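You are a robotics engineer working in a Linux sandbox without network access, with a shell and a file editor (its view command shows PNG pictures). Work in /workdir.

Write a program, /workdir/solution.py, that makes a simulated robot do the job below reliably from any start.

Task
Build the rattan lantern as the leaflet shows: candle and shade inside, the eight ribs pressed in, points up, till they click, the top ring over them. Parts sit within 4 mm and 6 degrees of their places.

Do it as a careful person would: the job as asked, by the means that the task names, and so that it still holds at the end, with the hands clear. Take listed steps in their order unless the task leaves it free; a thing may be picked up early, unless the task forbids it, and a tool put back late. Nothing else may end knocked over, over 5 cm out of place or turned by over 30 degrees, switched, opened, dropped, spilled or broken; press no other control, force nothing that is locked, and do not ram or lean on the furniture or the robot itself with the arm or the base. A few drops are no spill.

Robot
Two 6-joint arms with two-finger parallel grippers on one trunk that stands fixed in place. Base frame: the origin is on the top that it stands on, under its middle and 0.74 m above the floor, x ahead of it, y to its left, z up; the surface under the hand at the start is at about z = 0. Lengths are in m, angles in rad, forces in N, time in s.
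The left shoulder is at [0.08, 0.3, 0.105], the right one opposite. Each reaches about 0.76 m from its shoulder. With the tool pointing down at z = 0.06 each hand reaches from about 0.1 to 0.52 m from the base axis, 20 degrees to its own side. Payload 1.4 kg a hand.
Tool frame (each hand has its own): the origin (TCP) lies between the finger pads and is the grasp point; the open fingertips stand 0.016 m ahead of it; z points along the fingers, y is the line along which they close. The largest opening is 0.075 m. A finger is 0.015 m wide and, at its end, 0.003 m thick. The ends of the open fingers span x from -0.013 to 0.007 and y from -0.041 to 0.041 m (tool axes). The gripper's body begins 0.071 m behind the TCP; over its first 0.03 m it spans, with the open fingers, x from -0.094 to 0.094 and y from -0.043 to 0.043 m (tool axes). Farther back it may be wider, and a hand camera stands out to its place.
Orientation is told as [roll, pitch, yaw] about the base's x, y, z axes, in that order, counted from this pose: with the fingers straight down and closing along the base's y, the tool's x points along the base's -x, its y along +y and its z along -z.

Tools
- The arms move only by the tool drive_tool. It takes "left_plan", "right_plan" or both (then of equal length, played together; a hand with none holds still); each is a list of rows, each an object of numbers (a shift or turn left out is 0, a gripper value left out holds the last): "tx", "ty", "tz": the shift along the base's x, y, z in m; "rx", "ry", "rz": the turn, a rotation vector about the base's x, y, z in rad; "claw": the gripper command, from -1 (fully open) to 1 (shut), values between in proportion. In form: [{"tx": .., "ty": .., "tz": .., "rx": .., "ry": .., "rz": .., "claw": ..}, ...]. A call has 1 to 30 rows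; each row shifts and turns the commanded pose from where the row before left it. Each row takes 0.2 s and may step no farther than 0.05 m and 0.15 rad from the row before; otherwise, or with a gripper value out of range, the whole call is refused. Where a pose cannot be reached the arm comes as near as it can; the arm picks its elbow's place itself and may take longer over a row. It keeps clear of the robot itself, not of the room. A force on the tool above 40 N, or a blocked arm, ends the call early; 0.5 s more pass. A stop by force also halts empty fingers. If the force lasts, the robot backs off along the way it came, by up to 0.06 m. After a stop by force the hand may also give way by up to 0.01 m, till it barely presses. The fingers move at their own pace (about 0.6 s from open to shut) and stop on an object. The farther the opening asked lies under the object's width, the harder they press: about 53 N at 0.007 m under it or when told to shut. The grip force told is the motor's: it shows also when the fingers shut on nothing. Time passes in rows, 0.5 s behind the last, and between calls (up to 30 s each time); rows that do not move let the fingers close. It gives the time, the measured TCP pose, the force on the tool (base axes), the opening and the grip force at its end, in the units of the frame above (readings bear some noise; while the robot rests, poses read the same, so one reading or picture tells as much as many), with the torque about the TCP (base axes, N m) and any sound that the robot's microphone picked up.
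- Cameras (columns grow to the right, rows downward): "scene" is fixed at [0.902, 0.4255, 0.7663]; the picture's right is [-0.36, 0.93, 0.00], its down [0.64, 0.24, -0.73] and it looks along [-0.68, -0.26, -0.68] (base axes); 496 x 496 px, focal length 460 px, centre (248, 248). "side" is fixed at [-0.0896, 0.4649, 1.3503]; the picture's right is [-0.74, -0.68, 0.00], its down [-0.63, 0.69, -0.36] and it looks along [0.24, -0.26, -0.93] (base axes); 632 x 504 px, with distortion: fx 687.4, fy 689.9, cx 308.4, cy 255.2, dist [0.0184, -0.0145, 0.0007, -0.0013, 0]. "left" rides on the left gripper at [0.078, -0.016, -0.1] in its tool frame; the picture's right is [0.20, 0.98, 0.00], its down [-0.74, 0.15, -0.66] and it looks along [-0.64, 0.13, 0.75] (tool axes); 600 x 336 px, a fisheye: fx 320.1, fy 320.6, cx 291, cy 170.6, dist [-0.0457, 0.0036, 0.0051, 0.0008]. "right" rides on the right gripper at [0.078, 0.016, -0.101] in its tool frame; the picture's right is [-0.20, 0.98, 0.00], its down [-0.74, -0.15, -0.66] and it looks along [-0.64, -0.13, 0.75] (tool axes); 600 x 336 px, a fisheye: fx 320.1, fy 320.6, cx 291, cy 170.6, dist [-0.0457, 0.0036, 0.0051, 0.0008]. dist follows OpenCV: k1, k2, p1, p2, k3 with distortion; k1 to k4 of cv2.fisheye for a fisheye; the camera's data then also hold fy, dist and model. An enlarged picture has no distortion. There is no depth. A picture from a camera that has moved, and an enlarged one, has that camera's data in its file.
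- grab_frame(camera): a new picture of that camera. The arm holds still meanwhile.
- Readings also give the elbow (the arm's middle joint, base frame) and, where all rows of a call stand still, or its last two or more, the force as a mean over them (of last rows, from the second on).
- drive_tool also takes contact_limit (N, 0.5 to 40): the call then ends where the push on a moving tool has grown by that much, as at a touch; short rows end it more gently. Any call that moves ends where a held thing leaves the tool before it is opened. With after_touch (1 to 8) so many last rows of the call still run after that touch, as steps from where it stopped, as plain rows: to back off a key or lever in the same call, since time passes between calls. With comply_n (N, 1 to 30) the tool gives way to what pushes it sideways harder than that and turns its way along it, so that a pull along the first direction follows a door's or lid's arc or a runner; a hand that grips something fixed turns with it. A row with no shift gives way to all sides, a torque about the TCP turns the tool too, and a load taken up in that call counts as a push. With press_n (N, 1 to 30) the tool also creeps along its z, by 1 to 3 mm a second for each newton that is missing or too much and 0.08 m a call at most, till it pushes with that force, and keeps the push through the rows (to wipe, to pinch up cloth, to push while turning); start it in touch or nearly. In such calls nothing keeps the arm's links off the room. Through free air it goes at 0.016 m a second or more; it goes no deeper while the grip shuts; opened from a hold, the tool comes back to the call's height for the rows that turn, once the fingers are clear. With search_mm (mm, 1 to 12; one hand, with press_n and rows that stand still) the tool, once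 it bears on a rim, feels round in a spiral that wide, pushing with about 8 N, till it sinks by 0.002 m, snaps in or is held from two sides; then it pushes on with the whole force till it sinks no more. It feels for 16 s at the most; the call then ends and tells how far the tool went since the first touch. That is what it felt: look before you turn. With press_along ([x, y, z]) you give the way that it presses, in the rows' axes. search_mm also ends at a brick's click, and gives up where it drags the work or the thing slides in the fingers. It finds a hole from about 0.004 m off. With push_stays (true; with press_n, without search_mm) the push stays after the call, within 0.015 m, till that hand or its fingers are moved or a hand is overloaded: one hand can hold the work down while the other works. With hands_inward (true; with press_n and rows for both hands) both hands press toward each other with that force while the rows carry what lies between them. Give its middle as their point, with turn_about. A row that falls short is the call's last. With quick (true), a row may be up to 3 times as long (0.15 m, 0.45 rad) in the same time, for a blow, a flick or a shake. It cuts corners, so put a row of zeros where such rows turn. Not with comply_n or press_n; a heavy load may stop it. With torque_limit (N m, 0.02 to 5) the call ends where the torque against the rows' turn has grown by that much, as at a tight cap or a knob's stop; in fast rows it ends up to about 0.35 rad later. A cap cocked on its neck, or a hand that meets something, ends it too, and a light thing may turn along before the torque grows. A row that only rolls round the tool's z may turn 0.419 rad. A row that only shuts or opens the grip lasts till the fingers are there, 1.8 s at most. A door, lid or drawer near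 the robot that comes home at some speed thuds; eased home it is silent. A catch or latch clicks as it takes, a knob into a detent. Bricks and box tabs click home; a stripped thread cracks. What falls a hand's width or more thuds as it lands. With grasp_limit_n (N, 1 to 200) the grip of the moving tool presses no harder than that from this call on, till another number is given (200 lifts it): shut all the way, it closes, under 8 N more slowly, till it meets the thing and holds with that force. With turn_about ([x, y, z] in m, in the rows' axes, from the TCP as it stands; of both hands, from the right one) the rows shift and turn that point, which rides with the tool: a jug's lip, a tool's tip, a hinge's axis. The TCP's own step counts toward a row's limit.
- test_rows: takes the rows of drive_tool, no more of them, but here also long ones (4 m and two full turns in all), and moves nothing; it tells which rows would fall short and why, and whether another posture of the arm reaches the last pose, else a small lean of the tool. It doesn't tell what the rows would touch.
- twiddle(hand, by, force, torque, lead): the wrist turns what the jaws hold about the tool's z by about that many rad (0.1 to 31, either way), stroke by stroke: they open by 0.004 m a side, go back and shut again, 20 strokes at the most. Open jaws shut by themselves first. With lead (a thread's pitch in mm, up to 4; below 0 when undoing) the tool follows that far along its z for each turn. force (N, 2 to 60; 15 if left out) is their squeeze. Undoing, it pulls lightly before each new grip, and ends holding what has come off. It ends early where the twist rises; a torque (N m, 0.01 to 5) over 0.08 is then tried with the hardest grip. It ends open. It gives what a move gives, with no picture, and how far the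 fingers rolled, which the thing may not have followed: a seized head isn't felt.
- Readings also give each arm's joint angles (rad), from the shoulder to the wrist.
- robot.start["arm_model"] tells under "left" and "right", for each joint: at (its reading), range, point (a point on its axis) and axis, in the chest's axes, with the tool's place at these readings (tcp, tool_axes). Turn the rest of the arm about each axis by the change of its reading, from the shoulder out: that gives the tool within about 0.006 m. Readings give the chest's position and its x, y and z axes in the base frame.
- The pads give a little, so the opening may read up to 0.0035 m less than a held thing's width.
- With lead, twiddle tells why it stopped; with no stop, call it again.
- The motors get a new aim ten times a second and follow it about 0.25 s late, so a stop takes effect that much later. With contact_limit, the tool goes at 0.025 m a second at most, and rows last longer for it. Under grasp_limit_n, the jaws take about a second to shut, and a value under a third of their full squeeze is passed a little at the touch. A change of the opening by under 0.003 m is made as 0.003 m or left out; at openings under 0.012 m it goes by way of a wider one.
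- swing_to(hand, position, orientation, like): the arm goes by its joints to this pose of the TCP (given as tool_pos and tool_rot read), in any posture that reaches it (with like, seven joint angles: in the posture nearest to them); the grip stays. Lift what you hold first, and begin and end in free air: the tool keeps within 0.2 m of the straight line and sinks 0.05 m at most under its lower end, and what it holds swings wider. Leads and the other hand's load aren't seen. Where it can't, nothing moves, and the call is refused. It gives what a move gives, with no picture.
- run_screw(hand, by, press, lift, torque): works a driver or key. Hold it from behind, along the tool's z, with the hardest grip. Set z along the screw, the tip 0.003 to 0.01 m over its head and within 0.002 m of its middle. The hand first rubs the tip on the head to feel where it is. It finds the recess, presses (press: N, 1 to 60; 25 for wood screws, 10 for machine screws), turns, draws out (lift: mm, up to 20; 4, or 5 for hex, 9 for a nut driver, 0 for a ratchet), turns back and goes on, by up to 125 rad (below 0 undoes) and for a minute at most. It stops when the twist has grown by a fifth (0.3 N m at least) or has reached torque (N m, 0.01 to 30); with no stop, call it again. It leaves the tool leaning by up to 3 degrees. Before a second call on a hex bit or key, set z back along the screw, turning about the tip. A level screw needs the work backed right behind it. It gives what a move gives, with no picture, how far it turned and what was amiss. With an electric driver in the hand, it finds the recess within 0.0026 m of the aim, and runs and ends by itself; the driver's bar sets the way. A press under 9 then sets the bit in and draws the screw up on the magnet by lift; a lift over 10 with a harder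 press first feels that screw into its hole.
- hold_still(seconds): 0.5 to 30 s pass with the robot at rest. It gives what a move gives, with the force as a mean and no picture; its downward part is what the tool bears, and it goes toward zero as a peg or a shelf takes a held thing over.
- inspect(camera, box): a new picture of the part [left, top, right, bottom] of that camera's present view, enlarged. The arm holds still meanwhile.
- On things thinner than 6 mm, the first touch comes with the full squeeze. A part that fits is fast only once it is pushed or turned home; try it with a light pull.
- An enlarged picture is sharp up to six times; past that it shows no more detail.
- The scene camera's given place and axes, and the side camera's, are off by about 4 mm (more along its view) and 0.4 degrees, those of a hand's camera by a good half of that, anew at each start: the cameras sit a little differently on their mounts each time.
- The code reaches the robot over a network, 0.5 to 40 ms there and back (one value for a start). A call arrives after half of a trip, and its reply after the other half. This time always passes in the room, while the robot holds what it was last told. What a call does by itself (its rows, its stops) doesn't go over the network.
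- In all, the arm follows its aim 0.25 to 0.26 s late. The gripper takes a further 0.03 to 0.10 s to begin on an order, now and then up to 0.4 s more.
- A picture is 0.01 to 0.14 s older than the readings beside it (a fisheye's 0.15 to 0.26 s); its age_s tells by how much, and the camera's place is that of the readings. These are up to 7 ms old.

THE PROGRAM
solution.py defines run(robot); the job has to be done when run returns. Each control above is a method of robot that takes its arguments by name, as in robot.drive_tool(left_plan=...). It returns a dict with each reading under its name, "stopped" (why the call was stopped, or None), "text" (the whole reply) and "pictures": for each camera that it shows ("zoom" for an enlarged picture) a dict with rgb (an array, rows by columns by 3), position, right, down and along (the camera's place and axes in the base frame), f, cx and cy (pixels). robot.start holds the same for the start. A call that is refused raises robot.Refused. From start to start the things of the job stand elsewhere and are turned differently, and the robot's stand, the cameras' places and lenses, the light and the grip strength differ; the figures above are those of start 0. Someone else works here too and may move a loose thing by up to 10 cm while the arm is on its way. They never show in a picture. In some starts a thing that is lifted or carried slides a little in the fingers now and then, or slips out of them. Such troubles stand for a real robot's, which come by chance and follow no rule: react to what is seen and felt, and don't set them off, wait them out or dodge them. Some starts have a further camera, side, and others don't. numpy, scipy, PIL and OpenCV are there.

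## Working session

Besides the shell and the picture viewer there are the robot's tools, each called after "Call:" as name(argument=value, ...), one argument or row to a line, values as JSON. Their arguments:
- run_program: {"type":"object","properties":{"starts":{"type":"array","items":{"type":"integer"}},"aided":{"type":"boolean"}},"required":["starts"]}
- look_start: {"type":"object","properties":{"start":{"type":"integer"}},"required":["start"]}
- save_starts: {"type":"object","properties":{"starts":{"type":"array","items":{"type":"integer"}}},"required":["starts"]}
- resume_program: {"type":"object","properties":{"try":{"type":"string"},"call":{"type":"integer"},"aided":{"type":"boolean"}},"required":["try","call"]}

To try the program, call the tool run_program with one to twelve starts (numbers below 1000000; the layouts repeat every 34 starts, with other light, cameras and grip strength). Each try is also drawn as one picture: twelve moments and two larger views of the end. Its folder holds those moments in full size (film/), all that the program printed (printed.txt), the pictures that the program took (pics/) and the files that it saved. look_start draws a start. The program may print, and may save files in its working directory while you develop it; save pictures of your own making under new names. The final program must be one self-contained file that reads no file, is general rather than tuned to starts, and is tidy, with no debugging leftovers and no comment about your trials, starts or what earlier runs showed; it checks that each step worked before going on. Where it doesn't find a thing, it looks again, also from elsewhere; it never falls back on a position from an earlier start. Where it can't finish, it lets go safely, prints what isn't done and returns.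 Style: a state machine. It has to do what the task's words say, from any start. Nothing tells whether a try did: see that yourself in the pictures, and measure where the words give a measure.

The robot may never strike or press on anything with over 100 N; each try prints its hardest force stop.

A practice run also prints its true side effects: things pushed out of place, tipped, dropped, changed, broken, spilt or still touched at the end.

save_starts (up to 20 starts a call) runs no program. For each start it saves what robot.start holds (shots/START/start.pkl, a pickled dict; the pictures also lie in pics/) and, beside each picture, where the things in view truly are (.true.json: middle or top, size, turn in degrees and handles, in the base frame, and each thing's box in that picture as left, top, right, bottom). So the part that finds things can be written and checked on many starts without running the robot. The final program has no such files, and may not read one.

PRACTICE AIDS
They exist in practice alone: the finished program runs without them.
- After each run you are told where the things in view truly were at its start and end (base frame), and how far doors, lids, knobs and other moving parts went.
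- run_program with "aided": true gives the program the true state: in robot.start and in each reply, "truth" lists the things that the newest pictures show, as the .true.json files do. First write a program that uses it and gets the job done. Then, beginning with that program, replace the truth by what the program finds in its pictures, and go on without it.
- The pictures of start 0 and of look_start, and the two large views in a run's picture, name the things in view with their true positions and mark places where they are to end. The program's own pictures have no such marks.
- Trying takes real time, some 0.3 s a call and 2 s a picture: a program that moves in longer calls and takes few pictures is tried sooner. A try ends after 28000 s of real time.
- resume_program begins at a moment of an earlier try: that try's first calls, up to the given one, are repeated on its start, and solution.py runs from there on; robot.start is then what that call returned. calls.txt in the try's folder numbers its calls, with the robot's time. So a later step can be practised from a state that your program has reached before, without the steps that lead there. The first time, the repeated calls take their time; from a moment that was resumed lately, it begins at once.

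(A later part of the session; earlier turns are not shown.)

View /workdir/v/ov0.png

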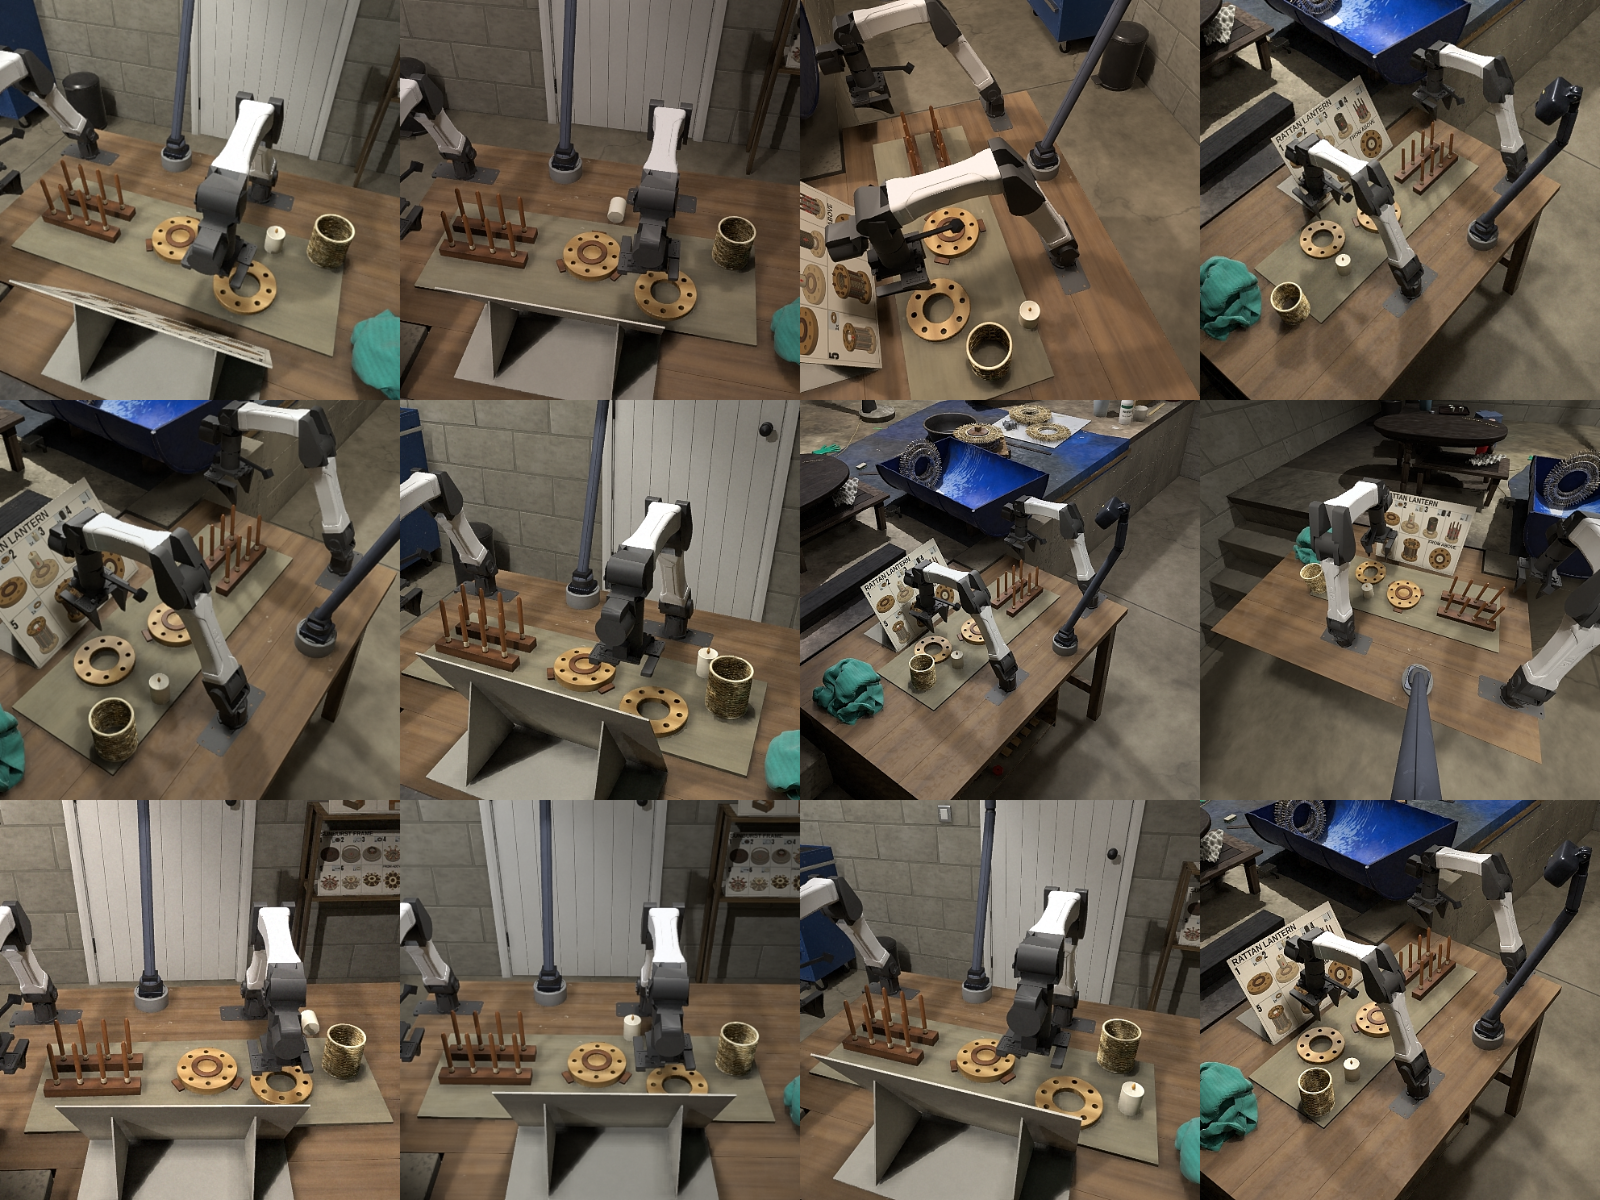

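```bash
cd /workdir; cat > dev/ov2.py <<'E'
import json,pickle,numpy as np,cv2
for s in range(34):
    st=pickle.load(open(f'shots/{s}/start.pkl','rb'))
    T={}
    for c in ['scene','side','left','right']:
        try: t=json.load(open(f'shots/{s}/pics/000_{c}.true.json'))
        except: continue
        for th in t['things']:
            T[(th['name'],tuple(th['centre']))]=th
    g=lambda n:[ (k[1],th.get('yaw'),th.get('tilt')) for k,th in T.items() if k[0]==n]
    ribs=sorted(k[1] for k in T if k[0]=='cane rib')
    oth=[(k[0],k[1]) for k in T if k[0] not in('cane rib','battery candle','woven shade','top ring','lantern base','lantern work board','leaflet','teal work t-shirt')]
    f=lambda L:' '.join(f"{p[0]:.3f},{p[1]:.3f},{p[2]:.3f}/{y}/{t}" for p,y,t in L)
    print(s,'side' in st['pictures'],'B',f(g('lantern base')),'C',f(g('battery candle')),'S',f(g('woven shade')),'R',f(g('top ring')),'L',f(g('leaflet')),len(ribs),ribs[0][:2],ribs[-1][:2],oth, np.round(st['left_tool_pos'],2),np.round(st['right_tool_pos'],2))
E
python3 dev/ov2.py
```

```text
0 True B 0.320,0.150,0.024/-90.0/0 C 0.251,0.382,0.047/-117.0/0 S 0.229,0.511,0.062/80.0/0 R 0.395,0.345,0.017/-90.0/0 L 0.626,0.228,0.133/-88.0/0 8 (0.285, -0.205) (0.37, -0.04) [] [0.4  0.3  0.11] [ 0.4  -0.3   0.13]
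1 True B 0.320,0.150,0.024/-90.0/0 C 0.138,0.184,0.022/-89.0/90 S 0.244,0.495,0.062/10.0/0 R 0.395,0.345,0.017/-90.0/0 L 0.595,0.138,0.133/-90.0/0 8 (0.285, -0.205) (0.37, -0.04) [] [0.4  0.3  0.13] [ 0.4  -0.3   0.13]
2 True B 0.320,0.150,0.024/-90.0/0 C 0.202,0.429,0.047/134.0/0 S 0.310,0.485,0.062/-90.0/0 R 0.395,0.345,0.017/-90.0/0 L 0.631,0.220,0.133/-91.0/0 8 (0.285, -0.205) (0.37, -0.04) [] [0.4  0.3  0.13] [ 0.4  -0.3   0.13]
3 True B 0.320,0.150,0.024/-90.0/0 C 0.262,0.383,0.047/55.0/0 S 0.280,0.586,0.058/90.0/8 R 0.395,0.345,0.017/-90.0/0 L 0.599,0.068,0.133/-90.0/0 8 (0.285, -0.205) (0.37, -0.04) [] [0.4  0.3  0.13] [ 0.4  -0.3   0.13]
4 True B 0.320,0.150,0.024/-90.0/0 C 0.223,0.351,0.047/127.0/0 S 0.230,0.499,0.062/135.0/0 R 0.395,0.345,0.017/-90.0/0 L 0.626,0.242,0.133/-86.0/0 8 (0.285, -0.205) (0.37, -0.04) [] [0.4  0.3  0.13] [ 0.4  -0.3   0.13]
5 True B 0.320,0.150,0.024/-90.0/0 C 0.212,0.418,0.047/-60.0/0 S 0.310,0.485,0.062/-90.0/0 R 0.395,0.345,0.017/-90.0/0 L 0.627,0.208,0.133/-91.0/0 8 (0.285, -0.205) (0.37, -0.04) [] [0.4  0.3  0.13] [ 0.4  -0.3   0.13]
6 True B 0.320,0.150,0.024/-90.0/0 C 0.268,0.343,0.047/-38.0/0 S 0.310,0.485,0.062/-90.0/0 R 0.395,0.345,0.017/-90.0/0 L 0.611,0.228,0.133/-87.0/0 8 (0.285, -0.205) (0.37, -0.04) [] [0.4  0.3  0.12] [ 0.4  -0.3   0.13]
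7 True B 0.320,0.150,0.024/-90.0/0 C 0.275,0.301,0.047/-179.0/0 S 0.248,0.534,0.062/172.0/0 R 0.395,0.345,0.017/-90.0/0 L 0.617,0.166,0.133/-93.0/0 8 (0.285, -0.205) (0.37, -0.04) [] [0.4  0.3  0.14] [ 0.4  -0.3   0.13]
8 True B 0.320,0.150,0.024/-90.0/0 C 0.133,0.441,0.022/89.0/90 S 0.310,0.485,0.062/-90.0/0 R 0.368,0.326,0.017/171.0/0 L 0.613,0.094,0.133/-92.0/0 8 (0.285, -0.205) (0.37, -0.04) [] [0.4  0.3  0.12] [ 0.4  -0.3   0.13]
9 True B 0.320,0.150,0.024/-90.0/0 C 0.196,0.243,0.047/158.0/0 S 0.304,0.500,0.062/165.0/0 R 0.395,0.345,0.017/-90.0/0 L 0.602,0.188,0.133/-90.0/0 8 (0.285, -0.205) (0.37, -0.04) [] [0.4  0.3  0.12] [ 0.4  -0.3   0.13]
10 True B 0.320,0.150,0.024/-90.0/0 C 0.364,0.501,0.047/145.0/0 S 0.215,0.464,0.062/-81.0/0 R 0.393,0.373,0.017/86.0/0 L 0.605,0.198,0.133/-89.0/0 8 (0.285, -0.205) (0.37, -0.04) [] [0.4  0.3  0.13] [ 0.4  -0.3   0.13]
11 True B 0.320,0.150,0.024/-90.0/0 C 0.241,0.377,0.047/46.0/0 S 0.255,0.509,0.062/78.0/0 R 0.395,0.345,0.017/-90.0/0 L 0.607,0.208,0.133/-93.0/0 8 (0.285, -0.205) (0.37, -0.04) [] [0.4  0.3  0.13] [ 0.4  -0.3   0.13]
12 True B 0.320,-0.150,0.024/-90.0/0 C 0.159,-0.010,0.038/82.0/0 S 0.210,0.191,0.062/-20.0/0 R 0.365,0.117,0.017/-97.0/0 L  8 (0.285, -0.505) (0.37, -0.34) [] [0.4  0.3  0.13] [ 0.16 -0.54  0.13]
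13 True B 0.320,0.150,0.024/-90.0/0 C 0.266,0.292,0.047/61.0/0 S 0.253,0.538,0.062/14.0/0 R 0.395,0.345,0.017/-90.0/0 L 0.614,0.178,0.133/-91.0/0 8 (0.285, -0.205) (0.37, -0.04) [] [0.4  0.3  0.13] [ 0.4  -0.3   0.13]
14 True B 0.320,0.150,0.024/-90.0/0 C 0.272,0.273,0.047/35.0/0 S 0.261,0.514,0.062/-21.0/0 R 0.395,0.345,0.017/-90.0/0 L 0.616,0.120,0.133/-95.0/0 8 (0.285, -0.205) (0.37, -0.04) [] [0.4  0.3  0.13] [ 0.4  -0.3   0.13]
15 True B 0.320,0.150,0.024/-90.0/0 C 0.160,0.252,0.038/25.0/0 S 0.222,0.476,0.062/-24.0/0 R 0.395,0.345,0.017/-90.0/0 L 0.607,0.093,0.133/-88.0/0 8 (0.285, -0.205) (0.37, -0.04) [('small brown carton left bottom flap', (0.145, 0.385, -0.212))] [0.4  0.3  0.13] [ 0.4  -0.3   0.13]
16 True B 0.320,0.150,0.024/-90.0/0 C 0.199,0.408,0.047/-151.0/0 S 0.309,0.513,0.062/165.0/0 R 0.349,0.341,0.017/4.0/0 L 0.599,0.147,0.133/-89.0/0 8 (0.285, -0.205) (0.37, -0.04) [] [0.4  0.3  0.13] [ 0.4  -0.3   0.13]
17 True B 0.320,0.150,0.024/-90.0/0 C 0.196,0.197,0.047/-23.0/0 S 0.267,0.508,0.062/-45.0/0 R 0.402,0.314,0.017/92.0/0 L 0.607,0.096,0.133/-93.0/0 8 (0.285, -0.205) (0.37, -0.04) [] [0.4  0.3  0.13] [ 0.4  -0.3   0.13]
18 True B 0.320,0.150,0.024/-90.0/0 C 0.161,0.235,0.038/81.0/0 S 0.267,0.580,0.059/-143.0/9 R 0.395,0.345,0.017/-90.0/0 L 0.620,0.138,0.133/-94.0/0 8 (0.285, -0.205) (0.37, -0.04) [] [0.4  0.3  0.12] [ 0.4  -0.3   0.13]
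19 True B 0.320,0.100,0.024/-90.0/0 C 0.238,0.347,0.047/-76.0/0 S 0.244,0.466,0.062/71.0/0 R 0.395,0.295,0.017/-90.0/0 L 0.604,0.084,0.133/-92.0/0 8 (0.281, -0.261) (0.37, -0.09) [] [0.4  0.3  0.11] [ 0.4  -0.3   0.13]
20 True B 0.320,0.150,0.024/-90.0/0 C 0.216,0.380,0.047/0.0/0 S 0.262,0.509,0.062/27.0/0 R 0.395,0.345,0.017/-90.0/0 L 0.616,0.245,0.133/-90.0/0 8 (0.285, -0.205) (0.37, -0.04) [] [0.4  0.3  0.13] [ 0.4  -0.3   0.13]
21 True B 0.320,0.150,0.024/-90.0/0 C 0.222,0.376,0.047/31.0/0 S 0.218,0.504,0.062/-119.0/0 R 0.371,0.408,0.017/-87.0/0 L 0.608,0.214,0.133/-88.0/0 8 (0.285, -0.205) (0.37, -0.04) [] [0.4  0.3  0.13] [ 0.4  -0.3   0.13]
22 True B 0.320,0.150,0.024/-90.0/0 C 0.204,0.377,0.047/-117.0/0 S 0.310,0.485,0.062/-90.0/0 R 0.395,0.345,0.017/-90.0/0 L 0.627,0.153,0.133/-92.0/0 8 (0.285, -0.205) (0.37, -0.04) [] [0.4  0.3  0.13] [ 0.4  -0.3   0.13]
23 True B 0.320,0.150,0.024/-90.0/0 C 0.241,0.353,0.047/81.0/0 S 0.306,0.514,0.062/-141.0/0 R 0.395,0.345,0.017/-90.0/0 L 0.616,0.114,0.133/-88.0/0 8 (0.285, -0.205) (0.37, -0.04) [] [0.4  0.3  0.13] [ 0.4  -0.3   0.13]
24 True B 0.320,0.150,0.024/-90.0/0 C 0.242,0.373,0.047/-61.0/0 S 0.303,0.509,0.062/8.0/0 R 0.395,0.345,0.017/-90.0/0 L 0.611,0.203,0.133/-87.0/0 8 (0.285, -0.205) (0.37, -0.04) [] [0.4  0.3  0.13] [ 0.4  -0.3   0.13]
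25 True B 0.320,0.150,0.024/-90.0/0 C 0.262,0.354,0.047/-105.0/0 S 0.267,0.548,0.062/-75.0/0 R 0.394,0.316,0.017/-96.0/0 L 0.614,0.092,0.133/-85.0/0 8 (0.285, -0.205) (0.37, -0.04) [] [0.4  0.3  0.13] [ 0.4  -0.3   0.13]
26 True B 0.270,0.150,0.024/-90.0/0 C 0.201,0.370,0.047/-73.0/0 S 0.201,0.554,0.062/-142.0/0 R 0.335,0.319,0.017/-179.0/0 L 0.587,0.127,0.133/-90.0/0 8 (0.235, -0.205) (0.32, -0.04) [] [0.4  0.3  0.13] [ 0.31 -0.3   0.13]
27 True B 0.320,0.150,0.024/-90.0/0 C 0.213,0.370,0.047/29.0/0 S 0.255,0.494,0.062/60.0/0 R 0.395,0.345,0.017/-90.0/0 L 0.618,0.190,0.133/-88.0/0 8 (0.285, -0.205) (0.37, -0.04) [] [0.4  0.3  0.13] [ 0.4  -0.3   0.13]
28 True B 0.320,0.050,0.024/-90.0/0 C 0.204,0.154,0.047/160.0/0 S 0.253,0.371,0.062/-105.0/0 R 0.395,0.244,0.017/-90.0/0 L 0.629,0.100,0.133/-90.0/0 8 (0.279, -0.257) (0.372, -0.256) [] [0.4  0.3  0.13] [ 0.4  -0.3   0.13]
29 True B 0.320,0.050,0.024/-90.0/0 C 0.165,0.227,0.042/-140.0/14 S 0.207,0.362,0.062/-121.0/0 R 0.394,0.290,0.017/-178.0/0 L 0.603,-0.007,0.133/-92.0/0 8 (0.279, -0.257) (0.37, -0.14) [] [0.4  0.3  0.13] [ 0.4  -0.3   0.13]
30 True B 0.320,0.150,0.024/-90.0/0 C 0.202,0.362,0.047/70.0/0 S 0.254,0.573,0.060/3.0/11 R 0.386,0.346,0.017/-90.0/0 L 0.603,0.093,0.133/-92.0/0 8 (0.285, -0.205) (0.37, -0.04) [] [0.4  0.3  0.13] [ 0.4  -0.3   0.13]
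31 True B 0.320,0.150,0.024/-90.0/0 C 0.225,0.347,0.047/-136.0/0 S 0.270,0.504,0.062/17.0/0 R 0.412,0.334,0.017/-90.0/0 L 0.620,0.100,0.133/-87.0/0 8 (0.285, -0.205) (0.37, -0.04) [] [0.4  0.3  0.13] [ 0.4  -0.3   0.13]
32 True B 0.320,0.150,0.024/-90.0/0 C 0.321,0.485,0.047/110.0/0 S 0.210,0.483,0.062/75.0/0 R 0.404,0.337,0.017/2.0/0 L 0.625,0.105,0.133/-91.0/0 8 (0.285, -0.205) (0.37, -0.04) [] [0.4  0.3  0.12] [ 0.4  -0.3   0.13]
33 True B 0.320,0.150,0.024/-90.0/0 C 0.255,0.366,0.047/-115.0/0 S 0.274,0.506,0.062/-147.0/0 R 0.395,0.345,0.017/-90.0/0 L 0.606,0.233,0.133/-92.0/0 8 (0.285, -0.205) (0.37, -0.04) [] [0.4  0.3  0.13] [ 0.4  -0.3   0.13]
```

View /workdir/v/ov1.png

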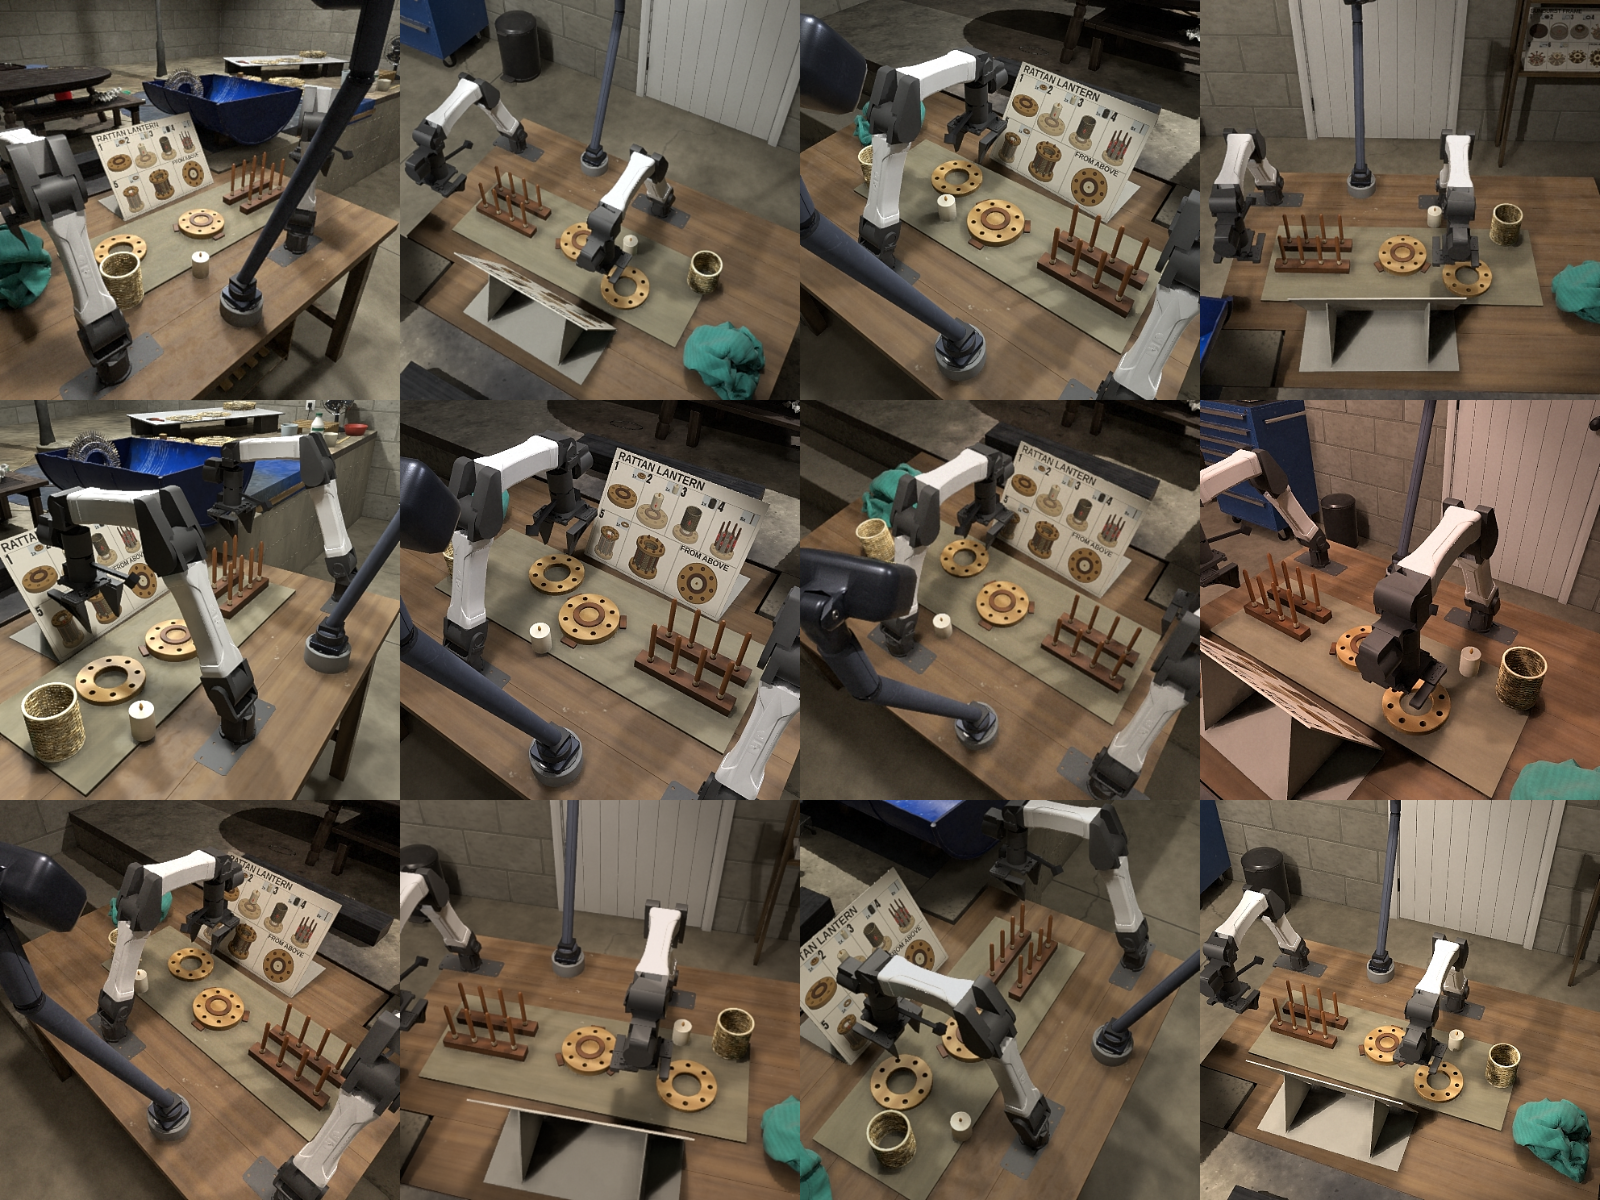

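View /workdir/v/ov2.png

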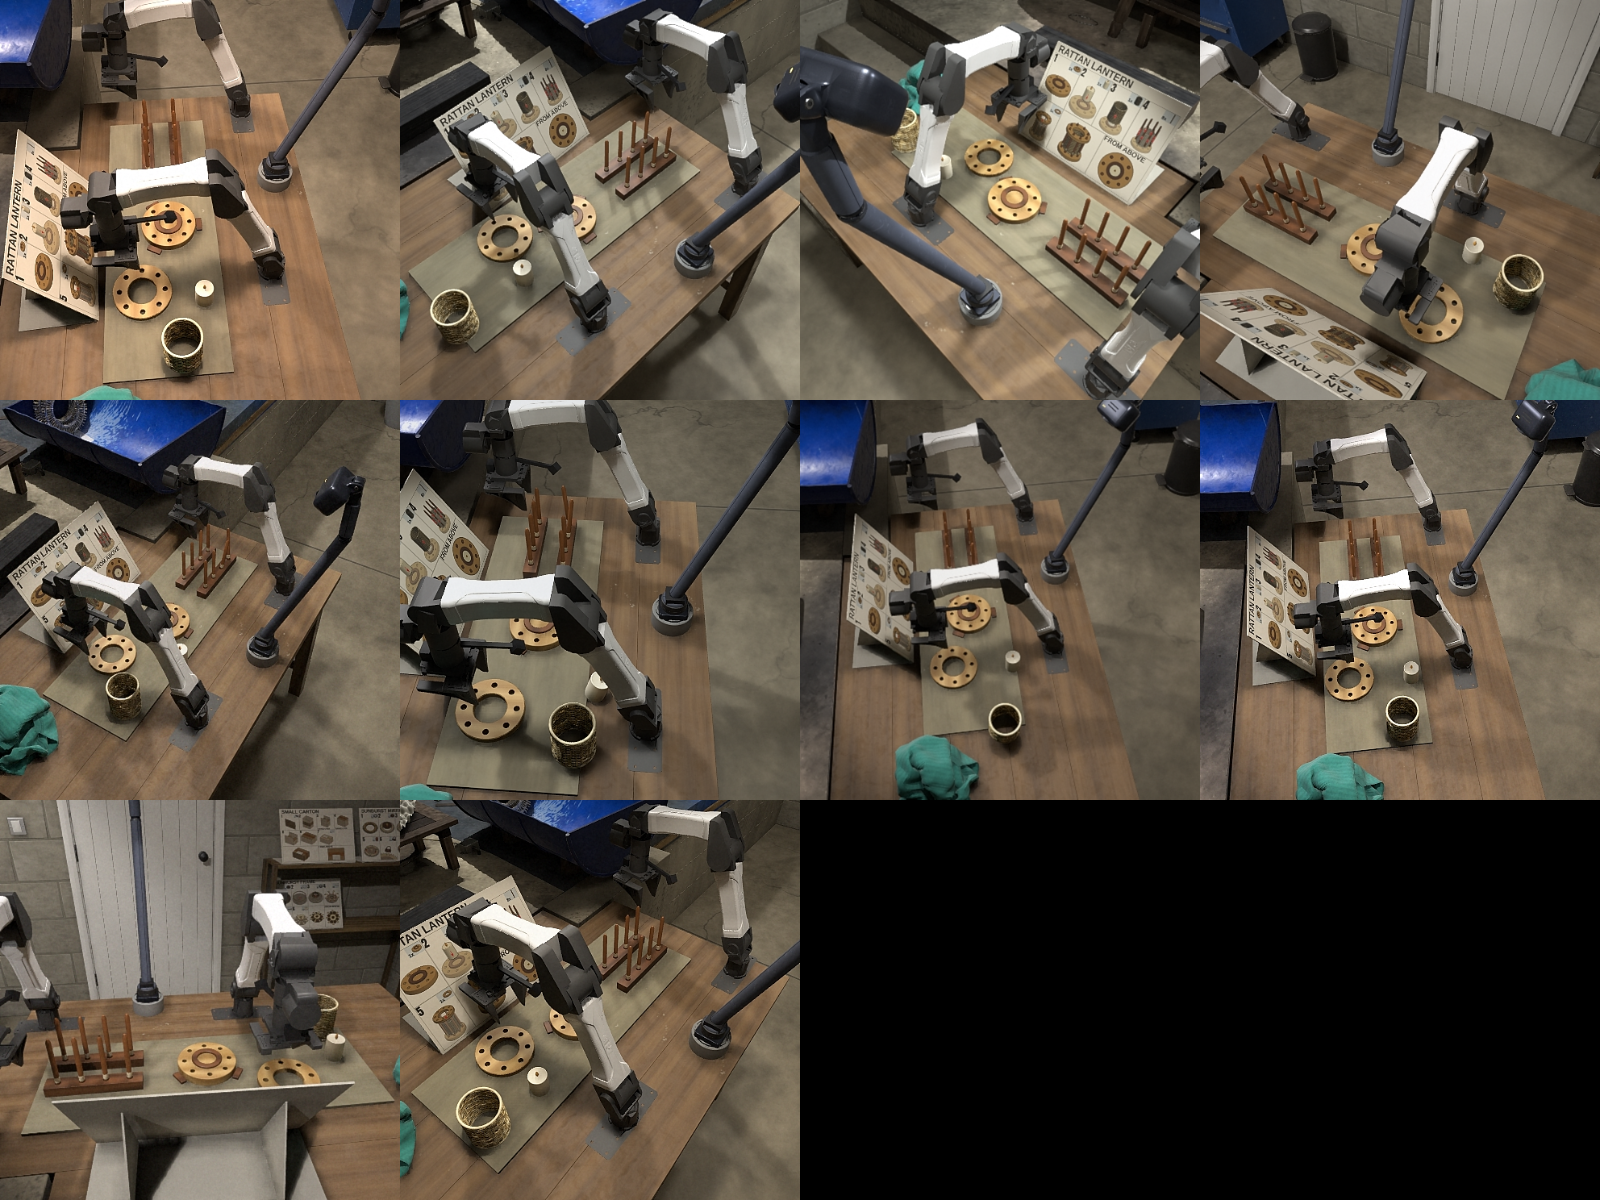

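```bash
cd /workdir; cat > solution.py <<'E'
import numpy as np, cv2
def run(robot):
    def z(cam,box,name):
        r=robot.inspect(camera=cam,box=box)
        p=r['pictures']
        print(name,list(p),{k:(v if k!='rgb' else v.shape) for k,v in p['zoom'].items()})
        cv2.imwrite(name+'.png',p['zoom']['rgb'][...,::-1])
        return r
    r=z('scene',[230,40,470,280],'leaflet')
    print(r['text'])
    z('scene',[350,100,460,210],'leaflet2')
    z('scene',[250,70,360,180],'leaflet3')
    z('scene',[240,150,360,270],'leaflet4')
    z('scene',[190,220,290,320],'base')
    z('scene',[280,240,440,400],'ribs')
    z('scene',[310,250,390,330],'ribs2')
    z('scene',[130,250,215,335],'candle')
    z('scene',[150,175,240,265],'ring')
    z('side',[100,100,200,200],'sidez')
    r=robot.grab_frame(camera='left'); print(r['text'], list(r['pictures']))
    r=robot.drive_tool(left_plan=[dict(tz=0.03)]*3); print(r['text'], list(r['pictures']), list(r))
    z('left',[200,50,400,250],'leftz')
E
```

```text
(no output)
```

Call:
run_program(
  starts=[17],
  aided=true,
)

```text
start 17: the program ran to its end; ended at 1 s after 13 calls; force stops 0; side effects: none; picture: runs/003_start17/film.png
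truly, at the start (base frame, m): battery candle middle [0.196, 0.197, 0.047], turned -23.0 degrees; woven shade middle [0.267, 0.508, 0.062], turned -45.0 degrees; top ring middle [0.402, 0.314, 0.017], turned 92.0 degrees; cane rib middle [0.285, -0.04, 0.084], turned -90.0 degrees; cane rib middle [0.285, -0.095, 0.084], turned -90.0 degrees; cane rib middle [0.285, -0.15, 0.084], turned -90.0 degrees; cane rib middle [0.285, -0.205, 0.084], turned -90.0 degrees; cane rib middle [0.37, -0.04, 0.084], turned -90.0 degrees; cane rib middle [0.37, -0.095, 0.084], turned -90.0 degrees; cane rib middle [0.37, -0.15, 0.084], turned -90.0 degrees; cane rib middle [0.37, -0.205, 0.084], turned -90.0 degrees; lantern base middle [0.32, 0.15, 0.024], turned -90.0 degrees; lantern work board middle [0.34, 0.15, 0.018], turned -90.0 degrees; leaflet middle [0.607, 0.096, 0.133], turned -93.0 degrees; teal work t-shirt middle [0.466, 0.698, 0.046], its own corners (two of the hem, then the upper outer ends) [[0.509, 0.797, 0.002], [0.49, 0.765, 0.002], [0.426, 0.795, 0.031], [0.44, 0.794, 0.004]], the middle of its top edge [0.445, 0.64, 0.079], 12% lying open
truly, at the end (base frame, m): battery candle middle [0.196, 0.197, 0.047], turned -23.0 degrees; woven shade middle [0.267, 0.508, 0.062], turned -45.0 degrees; top ring middle [0.402, 0.314, 0.017], turned 92.0 degrees; cane rib middle [0.285, -0.04, 0.084], turned -90.0 degrees; cane rib middle [0.285, -0.095, 0.084], turned -90.0 degrees; cane rib middle [0.285, -0.15, 0.084], turned -90.0 degrees; cane rib middle [0.285, -0.205, 0.084], turned -90.0 degrees; cane rib middle [0.37, -0.04, 0.084], turned -90.0 degrees; cane rib middle [0.37, -0.095, 0.084], turned -90.0 degrees; cane rib middle [0.37, -0.15, 0.084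], turned -90.0 degrees; cane rib middle [0.37, -0.205, 0.084], turned -90.0 degrees; lantern base middle [0.32, 0.15, 0.024], turned -90.0 degrees; lantern work board middle [0.34, 0.15, 0.018], turned -90.0 degrees; leaflet middle [0.607, 0.096, 0.133], turned -93.0 degrees; teal work t-shirt middle [0.466, 0.698, 0.046], its own corners (two of the hem, then the upper outer ends) [[0.509, 0.797, 0.002], [0.49, 0.765, 0.002], [0.426, 0.795, 0.031], [0.44, 0.794, 0.004]], the middle of its top edge [0.445, 0.64, 0.079], 12% lying open
496, 496, 3)}
candle ['zoom'] {'position': array([-0.2601, -0.2828,  0.8484]), 'right': array([ 0.5641, -0.8257,  0.    ]), 'down': array([-0.5987, -0.409 , -0.6887]), 'along': array([ 0.5686,  0.3885, -0.7251]), 'f': 3292.5, 'cx': 688.6, 'cy': -11.7, 'age_s': 0.026, 'rgb': (496, 496, 3)}
ring ['zoom'] {'position': array([-0.2601, -0.2828,  0.8484]), 'right': array([ 0.5641, -0.8257,  0.    ]), 'down': array([-0.5987, -0.409 , -0.6887]), 'along': array([ 0.5686,  0.3885, -0.7251]), 'f': 3109.6, 'cx': 540.1, 'cy': 402.3, 'age_s': 0.042, 'rgb': (496, 496, 3)}
sidez ['zoom'] {'position': array([ 0.1498, -1.1037,  0.4465]), 'right': array([ 0.9978, -0.0662,  0.    ]), 'down': array([-0.0157, -0.2372, -0.9713]), 'along': array([ 0.0643,  0.9692, -0.2377]), 'f': 3482.3, 'cx': 1116.4, 'cy': 782.5, 'age_s': 0.04, 'rgb': (504, 632, 3)}
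taken ['left']
t: 1.3
left_tool_pos: [0.3964, 0.2984, 0.153]
left_tool_rot: [-0.002, 0.004, 0.004]
left_force: [-1.7, -0.4, -0.9]
left_torque: [0.0, -0.04, 0.01]
left_grip_width: 0.0751
left_grip_force: 0.0
left_joint angles: [0.002, 0.447, 0.0, 1.166, 1.534, 1.569, 0.005]
left_elbow: [0.1941, 0.2999, 0.343]
left hand out of reach, approached as far as the arm can: row 1 (row 1: joint 4 at its end (1 is at the shoulder); short by 0.008 m and 0.0 rad)
right_tool_pos: [0.3983, -0.2977, 0.1308]
right_tool_rot: [0.003, -0.001, -0.002]
right_force: [0.2, 0.4, -0.1]
right_torque: [-0.03, 0.01, -0.02]
right_grip_width: 0.0751
right_grip_force: 0.0
right_joint angles: [0.005, 0.435, 0.0, 1.271, 1.435, 1.567, 0.005]
right_elbow: [0.191, -0.2991, 0.3451]
left joints allow a turn about the tool's z of: [2.094, -2.094]
chest position: [-0.0, 0.0001, 0.1049]
chest axes: [[1.0, 0.0, 0.0], [0.0, 1.0, 0.0], [0.0, 0.0, 1.0]] [] ['stopped', 'text', 't', 'left_tool_pos', 'left_tool_rot', 'left_force', 'left_torque', 'left_grip_width', 'left_grip_force', 'left_joint angles', 'left_elbow', 'left hand out of reach, approached as far as the arm can', 'right_tool_pos', 'right_tool_rot', 'right_force', 'right_torque', 'right_grip_width', 'right_grip_force', 'right_joint angles', 'right_elbow', "left joints allow a turn about the tool's z of", 'chest position', 'chest axes', 'truth', 'pictures']
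leftz ['zoom'] {'position': array([0.319 , 0.2815, 0.254 ]), 'right': array([-0.2059,  0.9786, -0.0018]), 'down': array([0.7402, 0.157 , 0.6538]), 'along': array([ 0.6401,  0.1332, -0.7567]), 'f': 870.4, 'cx': 270.4, 'cy': 366.1, 'age_s': 0.248, 'rgb': (600, 600, 3)}
```

```bash
cd /workdir; ls -R runs/003_start17 | head -60; cat runs/003_start17/calls.txt; cd runs/003_start17; python3 -c "
import cv2,numpy as np
L=['leaflet','leaflet2','leaflet3','leaflet4','base','ribs','ribs2','candle','ring']
im=[cv2.resize(cv2.imread(n+'.png'),(496,496)) for n in L]
cv2.imwrite('/workdir/v/a.png',np.vstack([np.hstack(im[i*3:i*3+3]) for i in range(3)]))
"
```

```text
runs/003_start17:
base.png
calls.txt
candle.png
film
film.png
leaflet.png
leaflet2.png
leaflet3.png
leaflet4.png
leftz.png
pics
printed.txt
ribs.png
ribs2.png
ring.png
sidez.png
solution.py

runs/003_start17/film:
00_0s.png
01_0s.png
02_0s.png
03_0s.png
04_0s.png
05_0s.png
06_1s.png
07_1s.png
08_1s.png
09_1s.png
10_1s.png
11_1s.png

runs/003_start17/pics:
000_left.json
000_left.png
000_right.json
000_right.png
000_scene.json
000_scene.png
000_side.json
000_side.png
001_zoom.json
001_zoom.png
002_zoom.json
002_zoom.png
003_zoom.json
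003_zoom.png
004_zoom.json
004_zoom.png
005_zoom.json
005_zoom.png
006_zoom.json
006_zoom.png
007_zoom.json
007_zoom.png
008_zoom.json
008_zoom.png
009_zoom.json
009_zoom.png
1 0.1 s inspect
2 0.1 s inspect
3 0.2 s inspect
4 0.2 s inspect
5 0.3 s inspect
6 0.3 s inspect
7 0.4 s inspect
8 0.4 s inspect
9 0.5 s inspect
10 0.5 s inspect
11 0.6 s grab_frame
12 1.3 s drive_tool
13 1.4 s inspect
```

View /workdir/v/a.png

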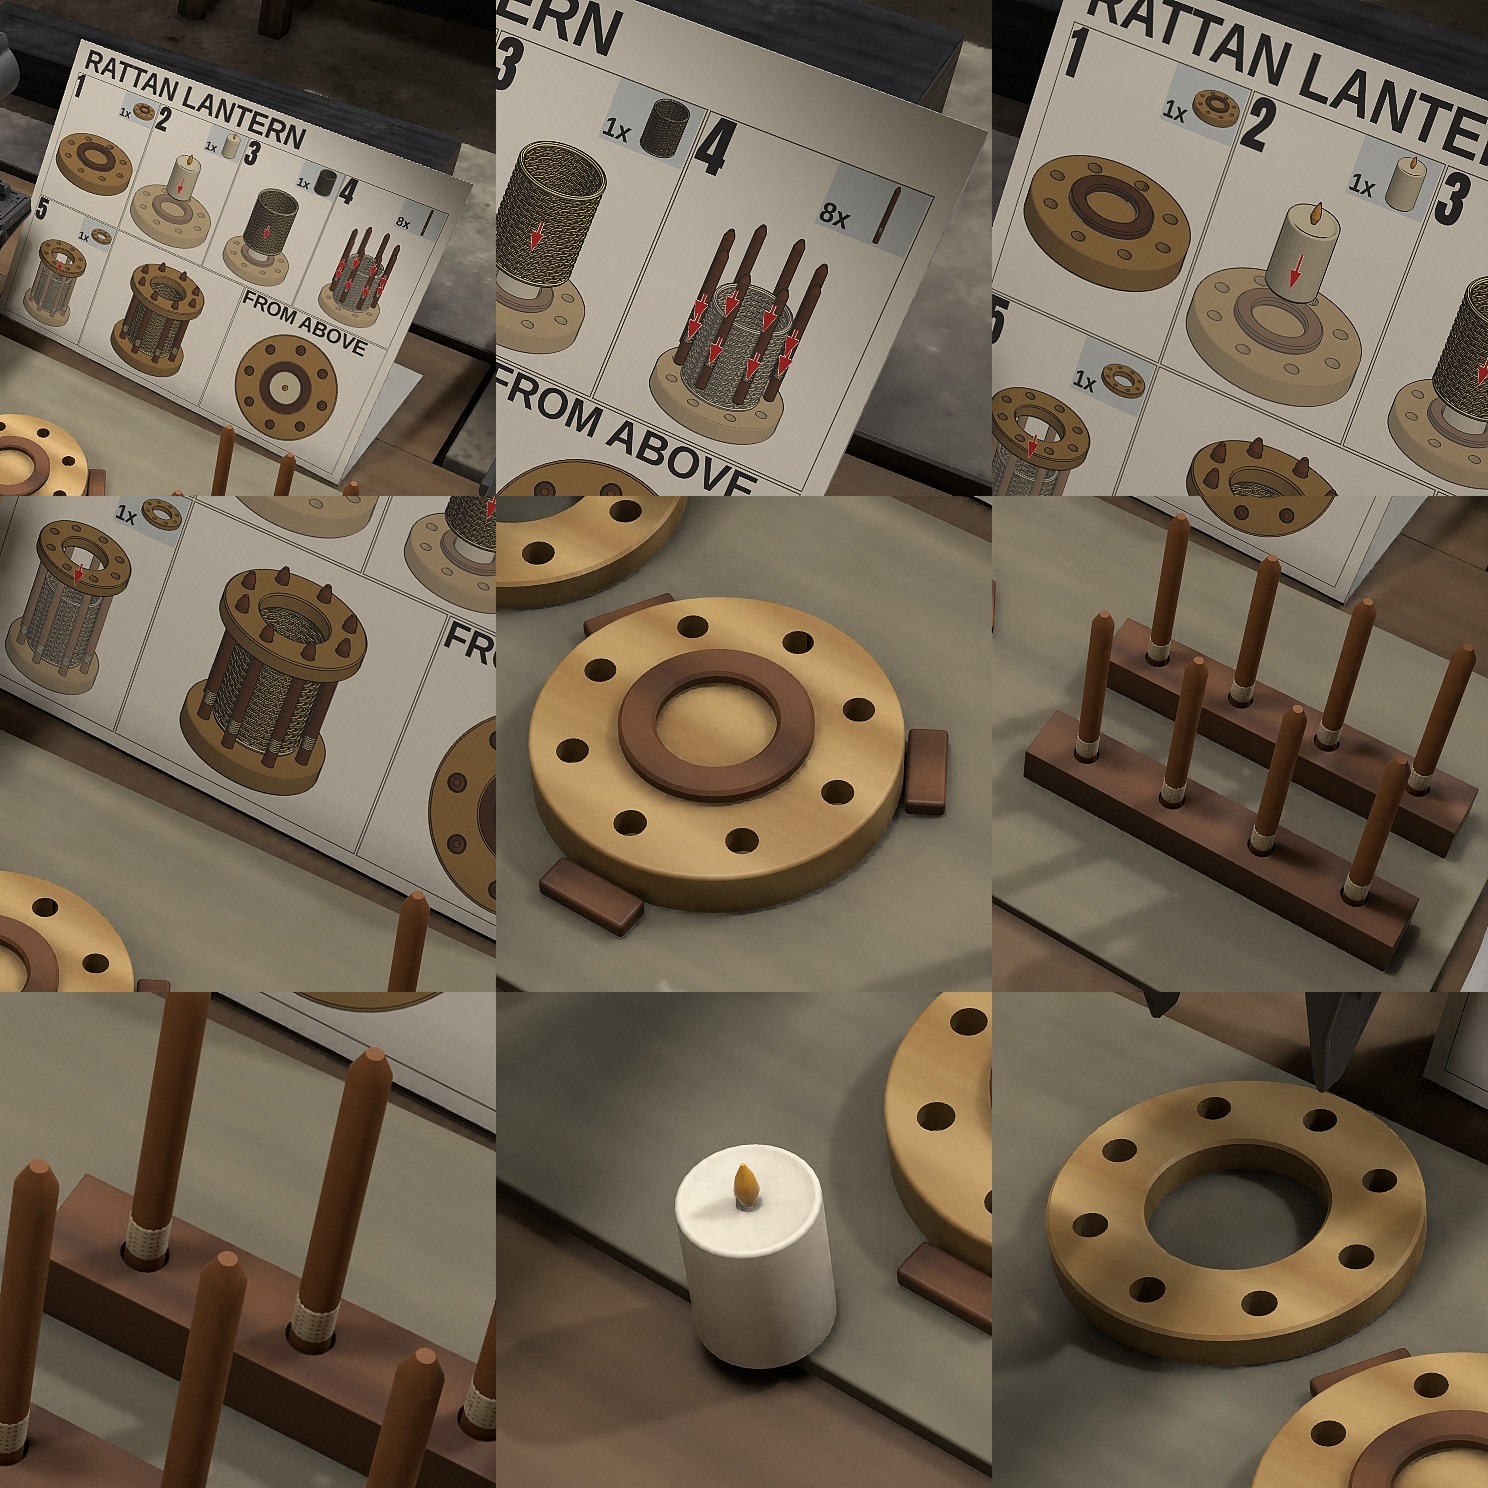

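```bash
cd /workdir; cat > dev/kin.py <<'E'
import numpy as np
from scipy.spatial.transform import Rotation as Rot
R0=np.diag([-1.,1.,-1.])
def rotv(v):
    return Rot.from_rotvec(v).as_matrix()
def logr(R):
    return Rot.from_matrix(R).as_rotvec()
def from_rpy(r):
    return Rot.from_euler('xyz',r).as_matrix()@R0
class Kin:
    J=[0,1,3,4,5,6]
    def __init__(s,start,side):
        m=start['arm_model'][side]
        c=np.array(start['chest position'])
        s.q0=np.array(m['at'])[s.J]; s.rng=np.array(m['range'])[s.J]
        s.pt=np.array(m['point'])[s.J]+c
        a=np.array(m['axis'])[s.J]; s.ax=a/np.linalg.norm(a,axis=1)[:,None]
        s.tcp=np.array(m['tcp'])+c
        U,_,V=np.linalg.svd(np.array(m['tool_axes']).T); s.R=U@V
    def fk(s,q,jac=False):
        R=np.eye(3); t=np.zeros(3); P=[];A=[]
        for i in range(6):
            p=R@s.pt[i]+t; a=R@s.ax[i]; P.append(p);A.append(a)
            Ri=rotv(a*(q[i]-s.q0[i])); R=Ri@R; t=Ri@(t-p)+p
        p=R@s.tcp+t; Rt=R@s.R
        if not jac: return p,Rt
        P=np.array(P);A=np.array(A)
        return p,Rt,np.vstack([np.cross(A,p-P).T,A.T]),P
    def ik(s,p,R,q=None):
        q=s.q0.copy() if q is None else np.array(q,float)
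        for it in range(60):
            pp,RR,J,_=s.fk(q,True)
            e=np.r_[p-pp,logr(R@RR.T)]
            if np.abs(e).max()<1e-6: break
            W=np.array([1,1,1,.3,.3,.3])
            Jw=J*W[:,None]
            dq=np.linalg.solve(Jw.T@Jw+1e-5*np.eye(6),Jw.T@(e*W))
            dq*=min(1,0.4/np.abs(dq).max())
            q=np.clip(q+dq,s.rng[:,0],s.rng[:,1])
        return q,np.linalg.norm(e[:3]),np.linalg.norm(e[3:])
E
cat > dev/t1.py <<'E'
import sys; sys.path.insert(0,'dev')
from kin import *
import pickle
st=pickle.load(open('shots/0/start.pkl','rb'))
K=Kin(st,'left')
print(K.fk(K.q0), from_rpy(st['left_tool_rot']))
for tilt in [-15,0,10,15,20,30,45,60,90]:
    R=rotv([0,-np.radians(tilt),0])@R0
    out=[]
    for r in [0.1,0.15,0.2,0.25,0.3,0.35,0.4,0.45,0.5,0.55,0.6,0.65]:
        zs=[z for z in np.arange(0.0,0.5,0.01) if max(K.ik(np.array([0.06+r,0.3,z]),R)[1:])<1e-3]
        out.append(f"{r:.2f}:{min(zs):.2f}-{max(zs):.2f}" if zs else f"{r:.2f}:---------")
    print(tilt,' '.join(out))
E
python3 dev/t1.py; python3 -c "
import cv2,numpy as np
a=cv2.imread('runs/003_start17/film/11_1s.png');print(a.shape)
b=cv2.imread('runs/003_start17/film.png');print(b.shape)"
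```

```text
(array([0.3994, 0.2978, 0.1089]), array([[-0.99998174, -0.00169533,  0.00580125],
       [-0.00170461,  0.99999728, -0.00159504],
       [-0.00579853, -0.0016049 , -0.9999819 ]])) [[-0.9999855  -0.00198999  0.00500396]
 [-0.00199997  0.99999602 -0.00198999]
 [-0.00499998 -0.00199997 -0.9999855 ]]
-15 0.10:0.00-0.12 0.15:0.00-0.13 0.20:0.00-0.13 0.25:0.00-0.12 0.30:0.00-0.09 0.35:0.00-0.06 0.40:--------- 0.45:--------- 0.50:--------- 0.55:--------- 0.60:--------- 0.65:---------
0 0.10:0.00-0.15 0.15:0.00-0.17 0.20:0.00-0.17 0.25:0.00-0.17 0.30:0.00-0.16 0.35:0.00-0.14 0.40:0.00-0.11 0.45:0.00-0.05 0.50:--------- 0.55:--------- 0.60:--------- 0.65:---------
10 0.10:0.00-0.17 0.15:0.00-0.19 0.20:0.00-0.21 0.25:0.00-0.21 0.30:0.00-0.21 0.35:0.00-0.20 0.40:0.00-0.17 0.45:0.00-0.13 0.50:0.00-0.04 0.55:--------- 0.60:--------- 0.65:---------
15 0.10:0.00-0.18 0.15:0.00-0.21 0.20:0.00-0.23 0.25:0.00-0.23 0.30:0.00-0.23 0.35:0.00-0.22 0.40:0.00-0.20 0.45:0.00-0.16 0.50:0.00-0.09 0.55:--------- 0.60:--------- 0.65:---------
20 0.10:0.00-0.19 0.15:0.00-0.22 0.20:0.00-0.25 0.25:0.00-0.26 0.30:0.00-0.26 0.35:0.00-0.25 0.40:0.00-0.23 0.45:0.00-0.19 0.50:0.00-0.13 0.55:0.00-0.03 0.60:--------- 0.65:---------
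30 0.10:0.00-0.22 0.15:0.00-0.26 0.20:0.00-0.29 0.25:0.00-0.30 0.30:0.00-0.30 0.35:0.00-0.30 0.40:0.00-0.28 0.45:0.00-0.25 0.50:0.00-0.20 0.55:0.00-0.13 0.60:0.00-0.01 0.65:---------
45 0.10:0.06-0.29 0.15:0.00-0.33 0.20:0.00-0.36 0.25:0.00-0.37 0.30:0.00-0.37 0.35:0.00-0.37 0.40:0.00-0.35 0.45:0.00-0.33 0.50:0.00-0.29 0.55:0.00-0.24 0.60:0.00-0.17 0.65:0.00-0.06
60 0.10:0.16-0.37 0.15:0.10-0.41 0.20:0.04-0.43 0.25:0.02-0.44 0.30:0.00-0.45 0.35:0.00-0.44 0.40:0.00-0.42 0.45:0.00-0.40 0.50:0.00-0.37 0.55:0.00-0.33 0.60:0.00-0.28 0.65:0.00-0.21
90 0.10:0.31-0.49 0.15:0.28-0.49 0.20:0.22-0.49 0.25:0.15-0.49 0.30:0.14-0.49 0.35:0.09-0.49 0.40:0.08-0.49 0.45:0.06-0.49 0.50:0.02-0.49 0.55:0.00-0.48 0.60:0.00-0.45 0.65:0.00-0.40
(400, 640, 3)
(1000, 1280, 3)
```

View /workdir/runs/003_start17/film.png

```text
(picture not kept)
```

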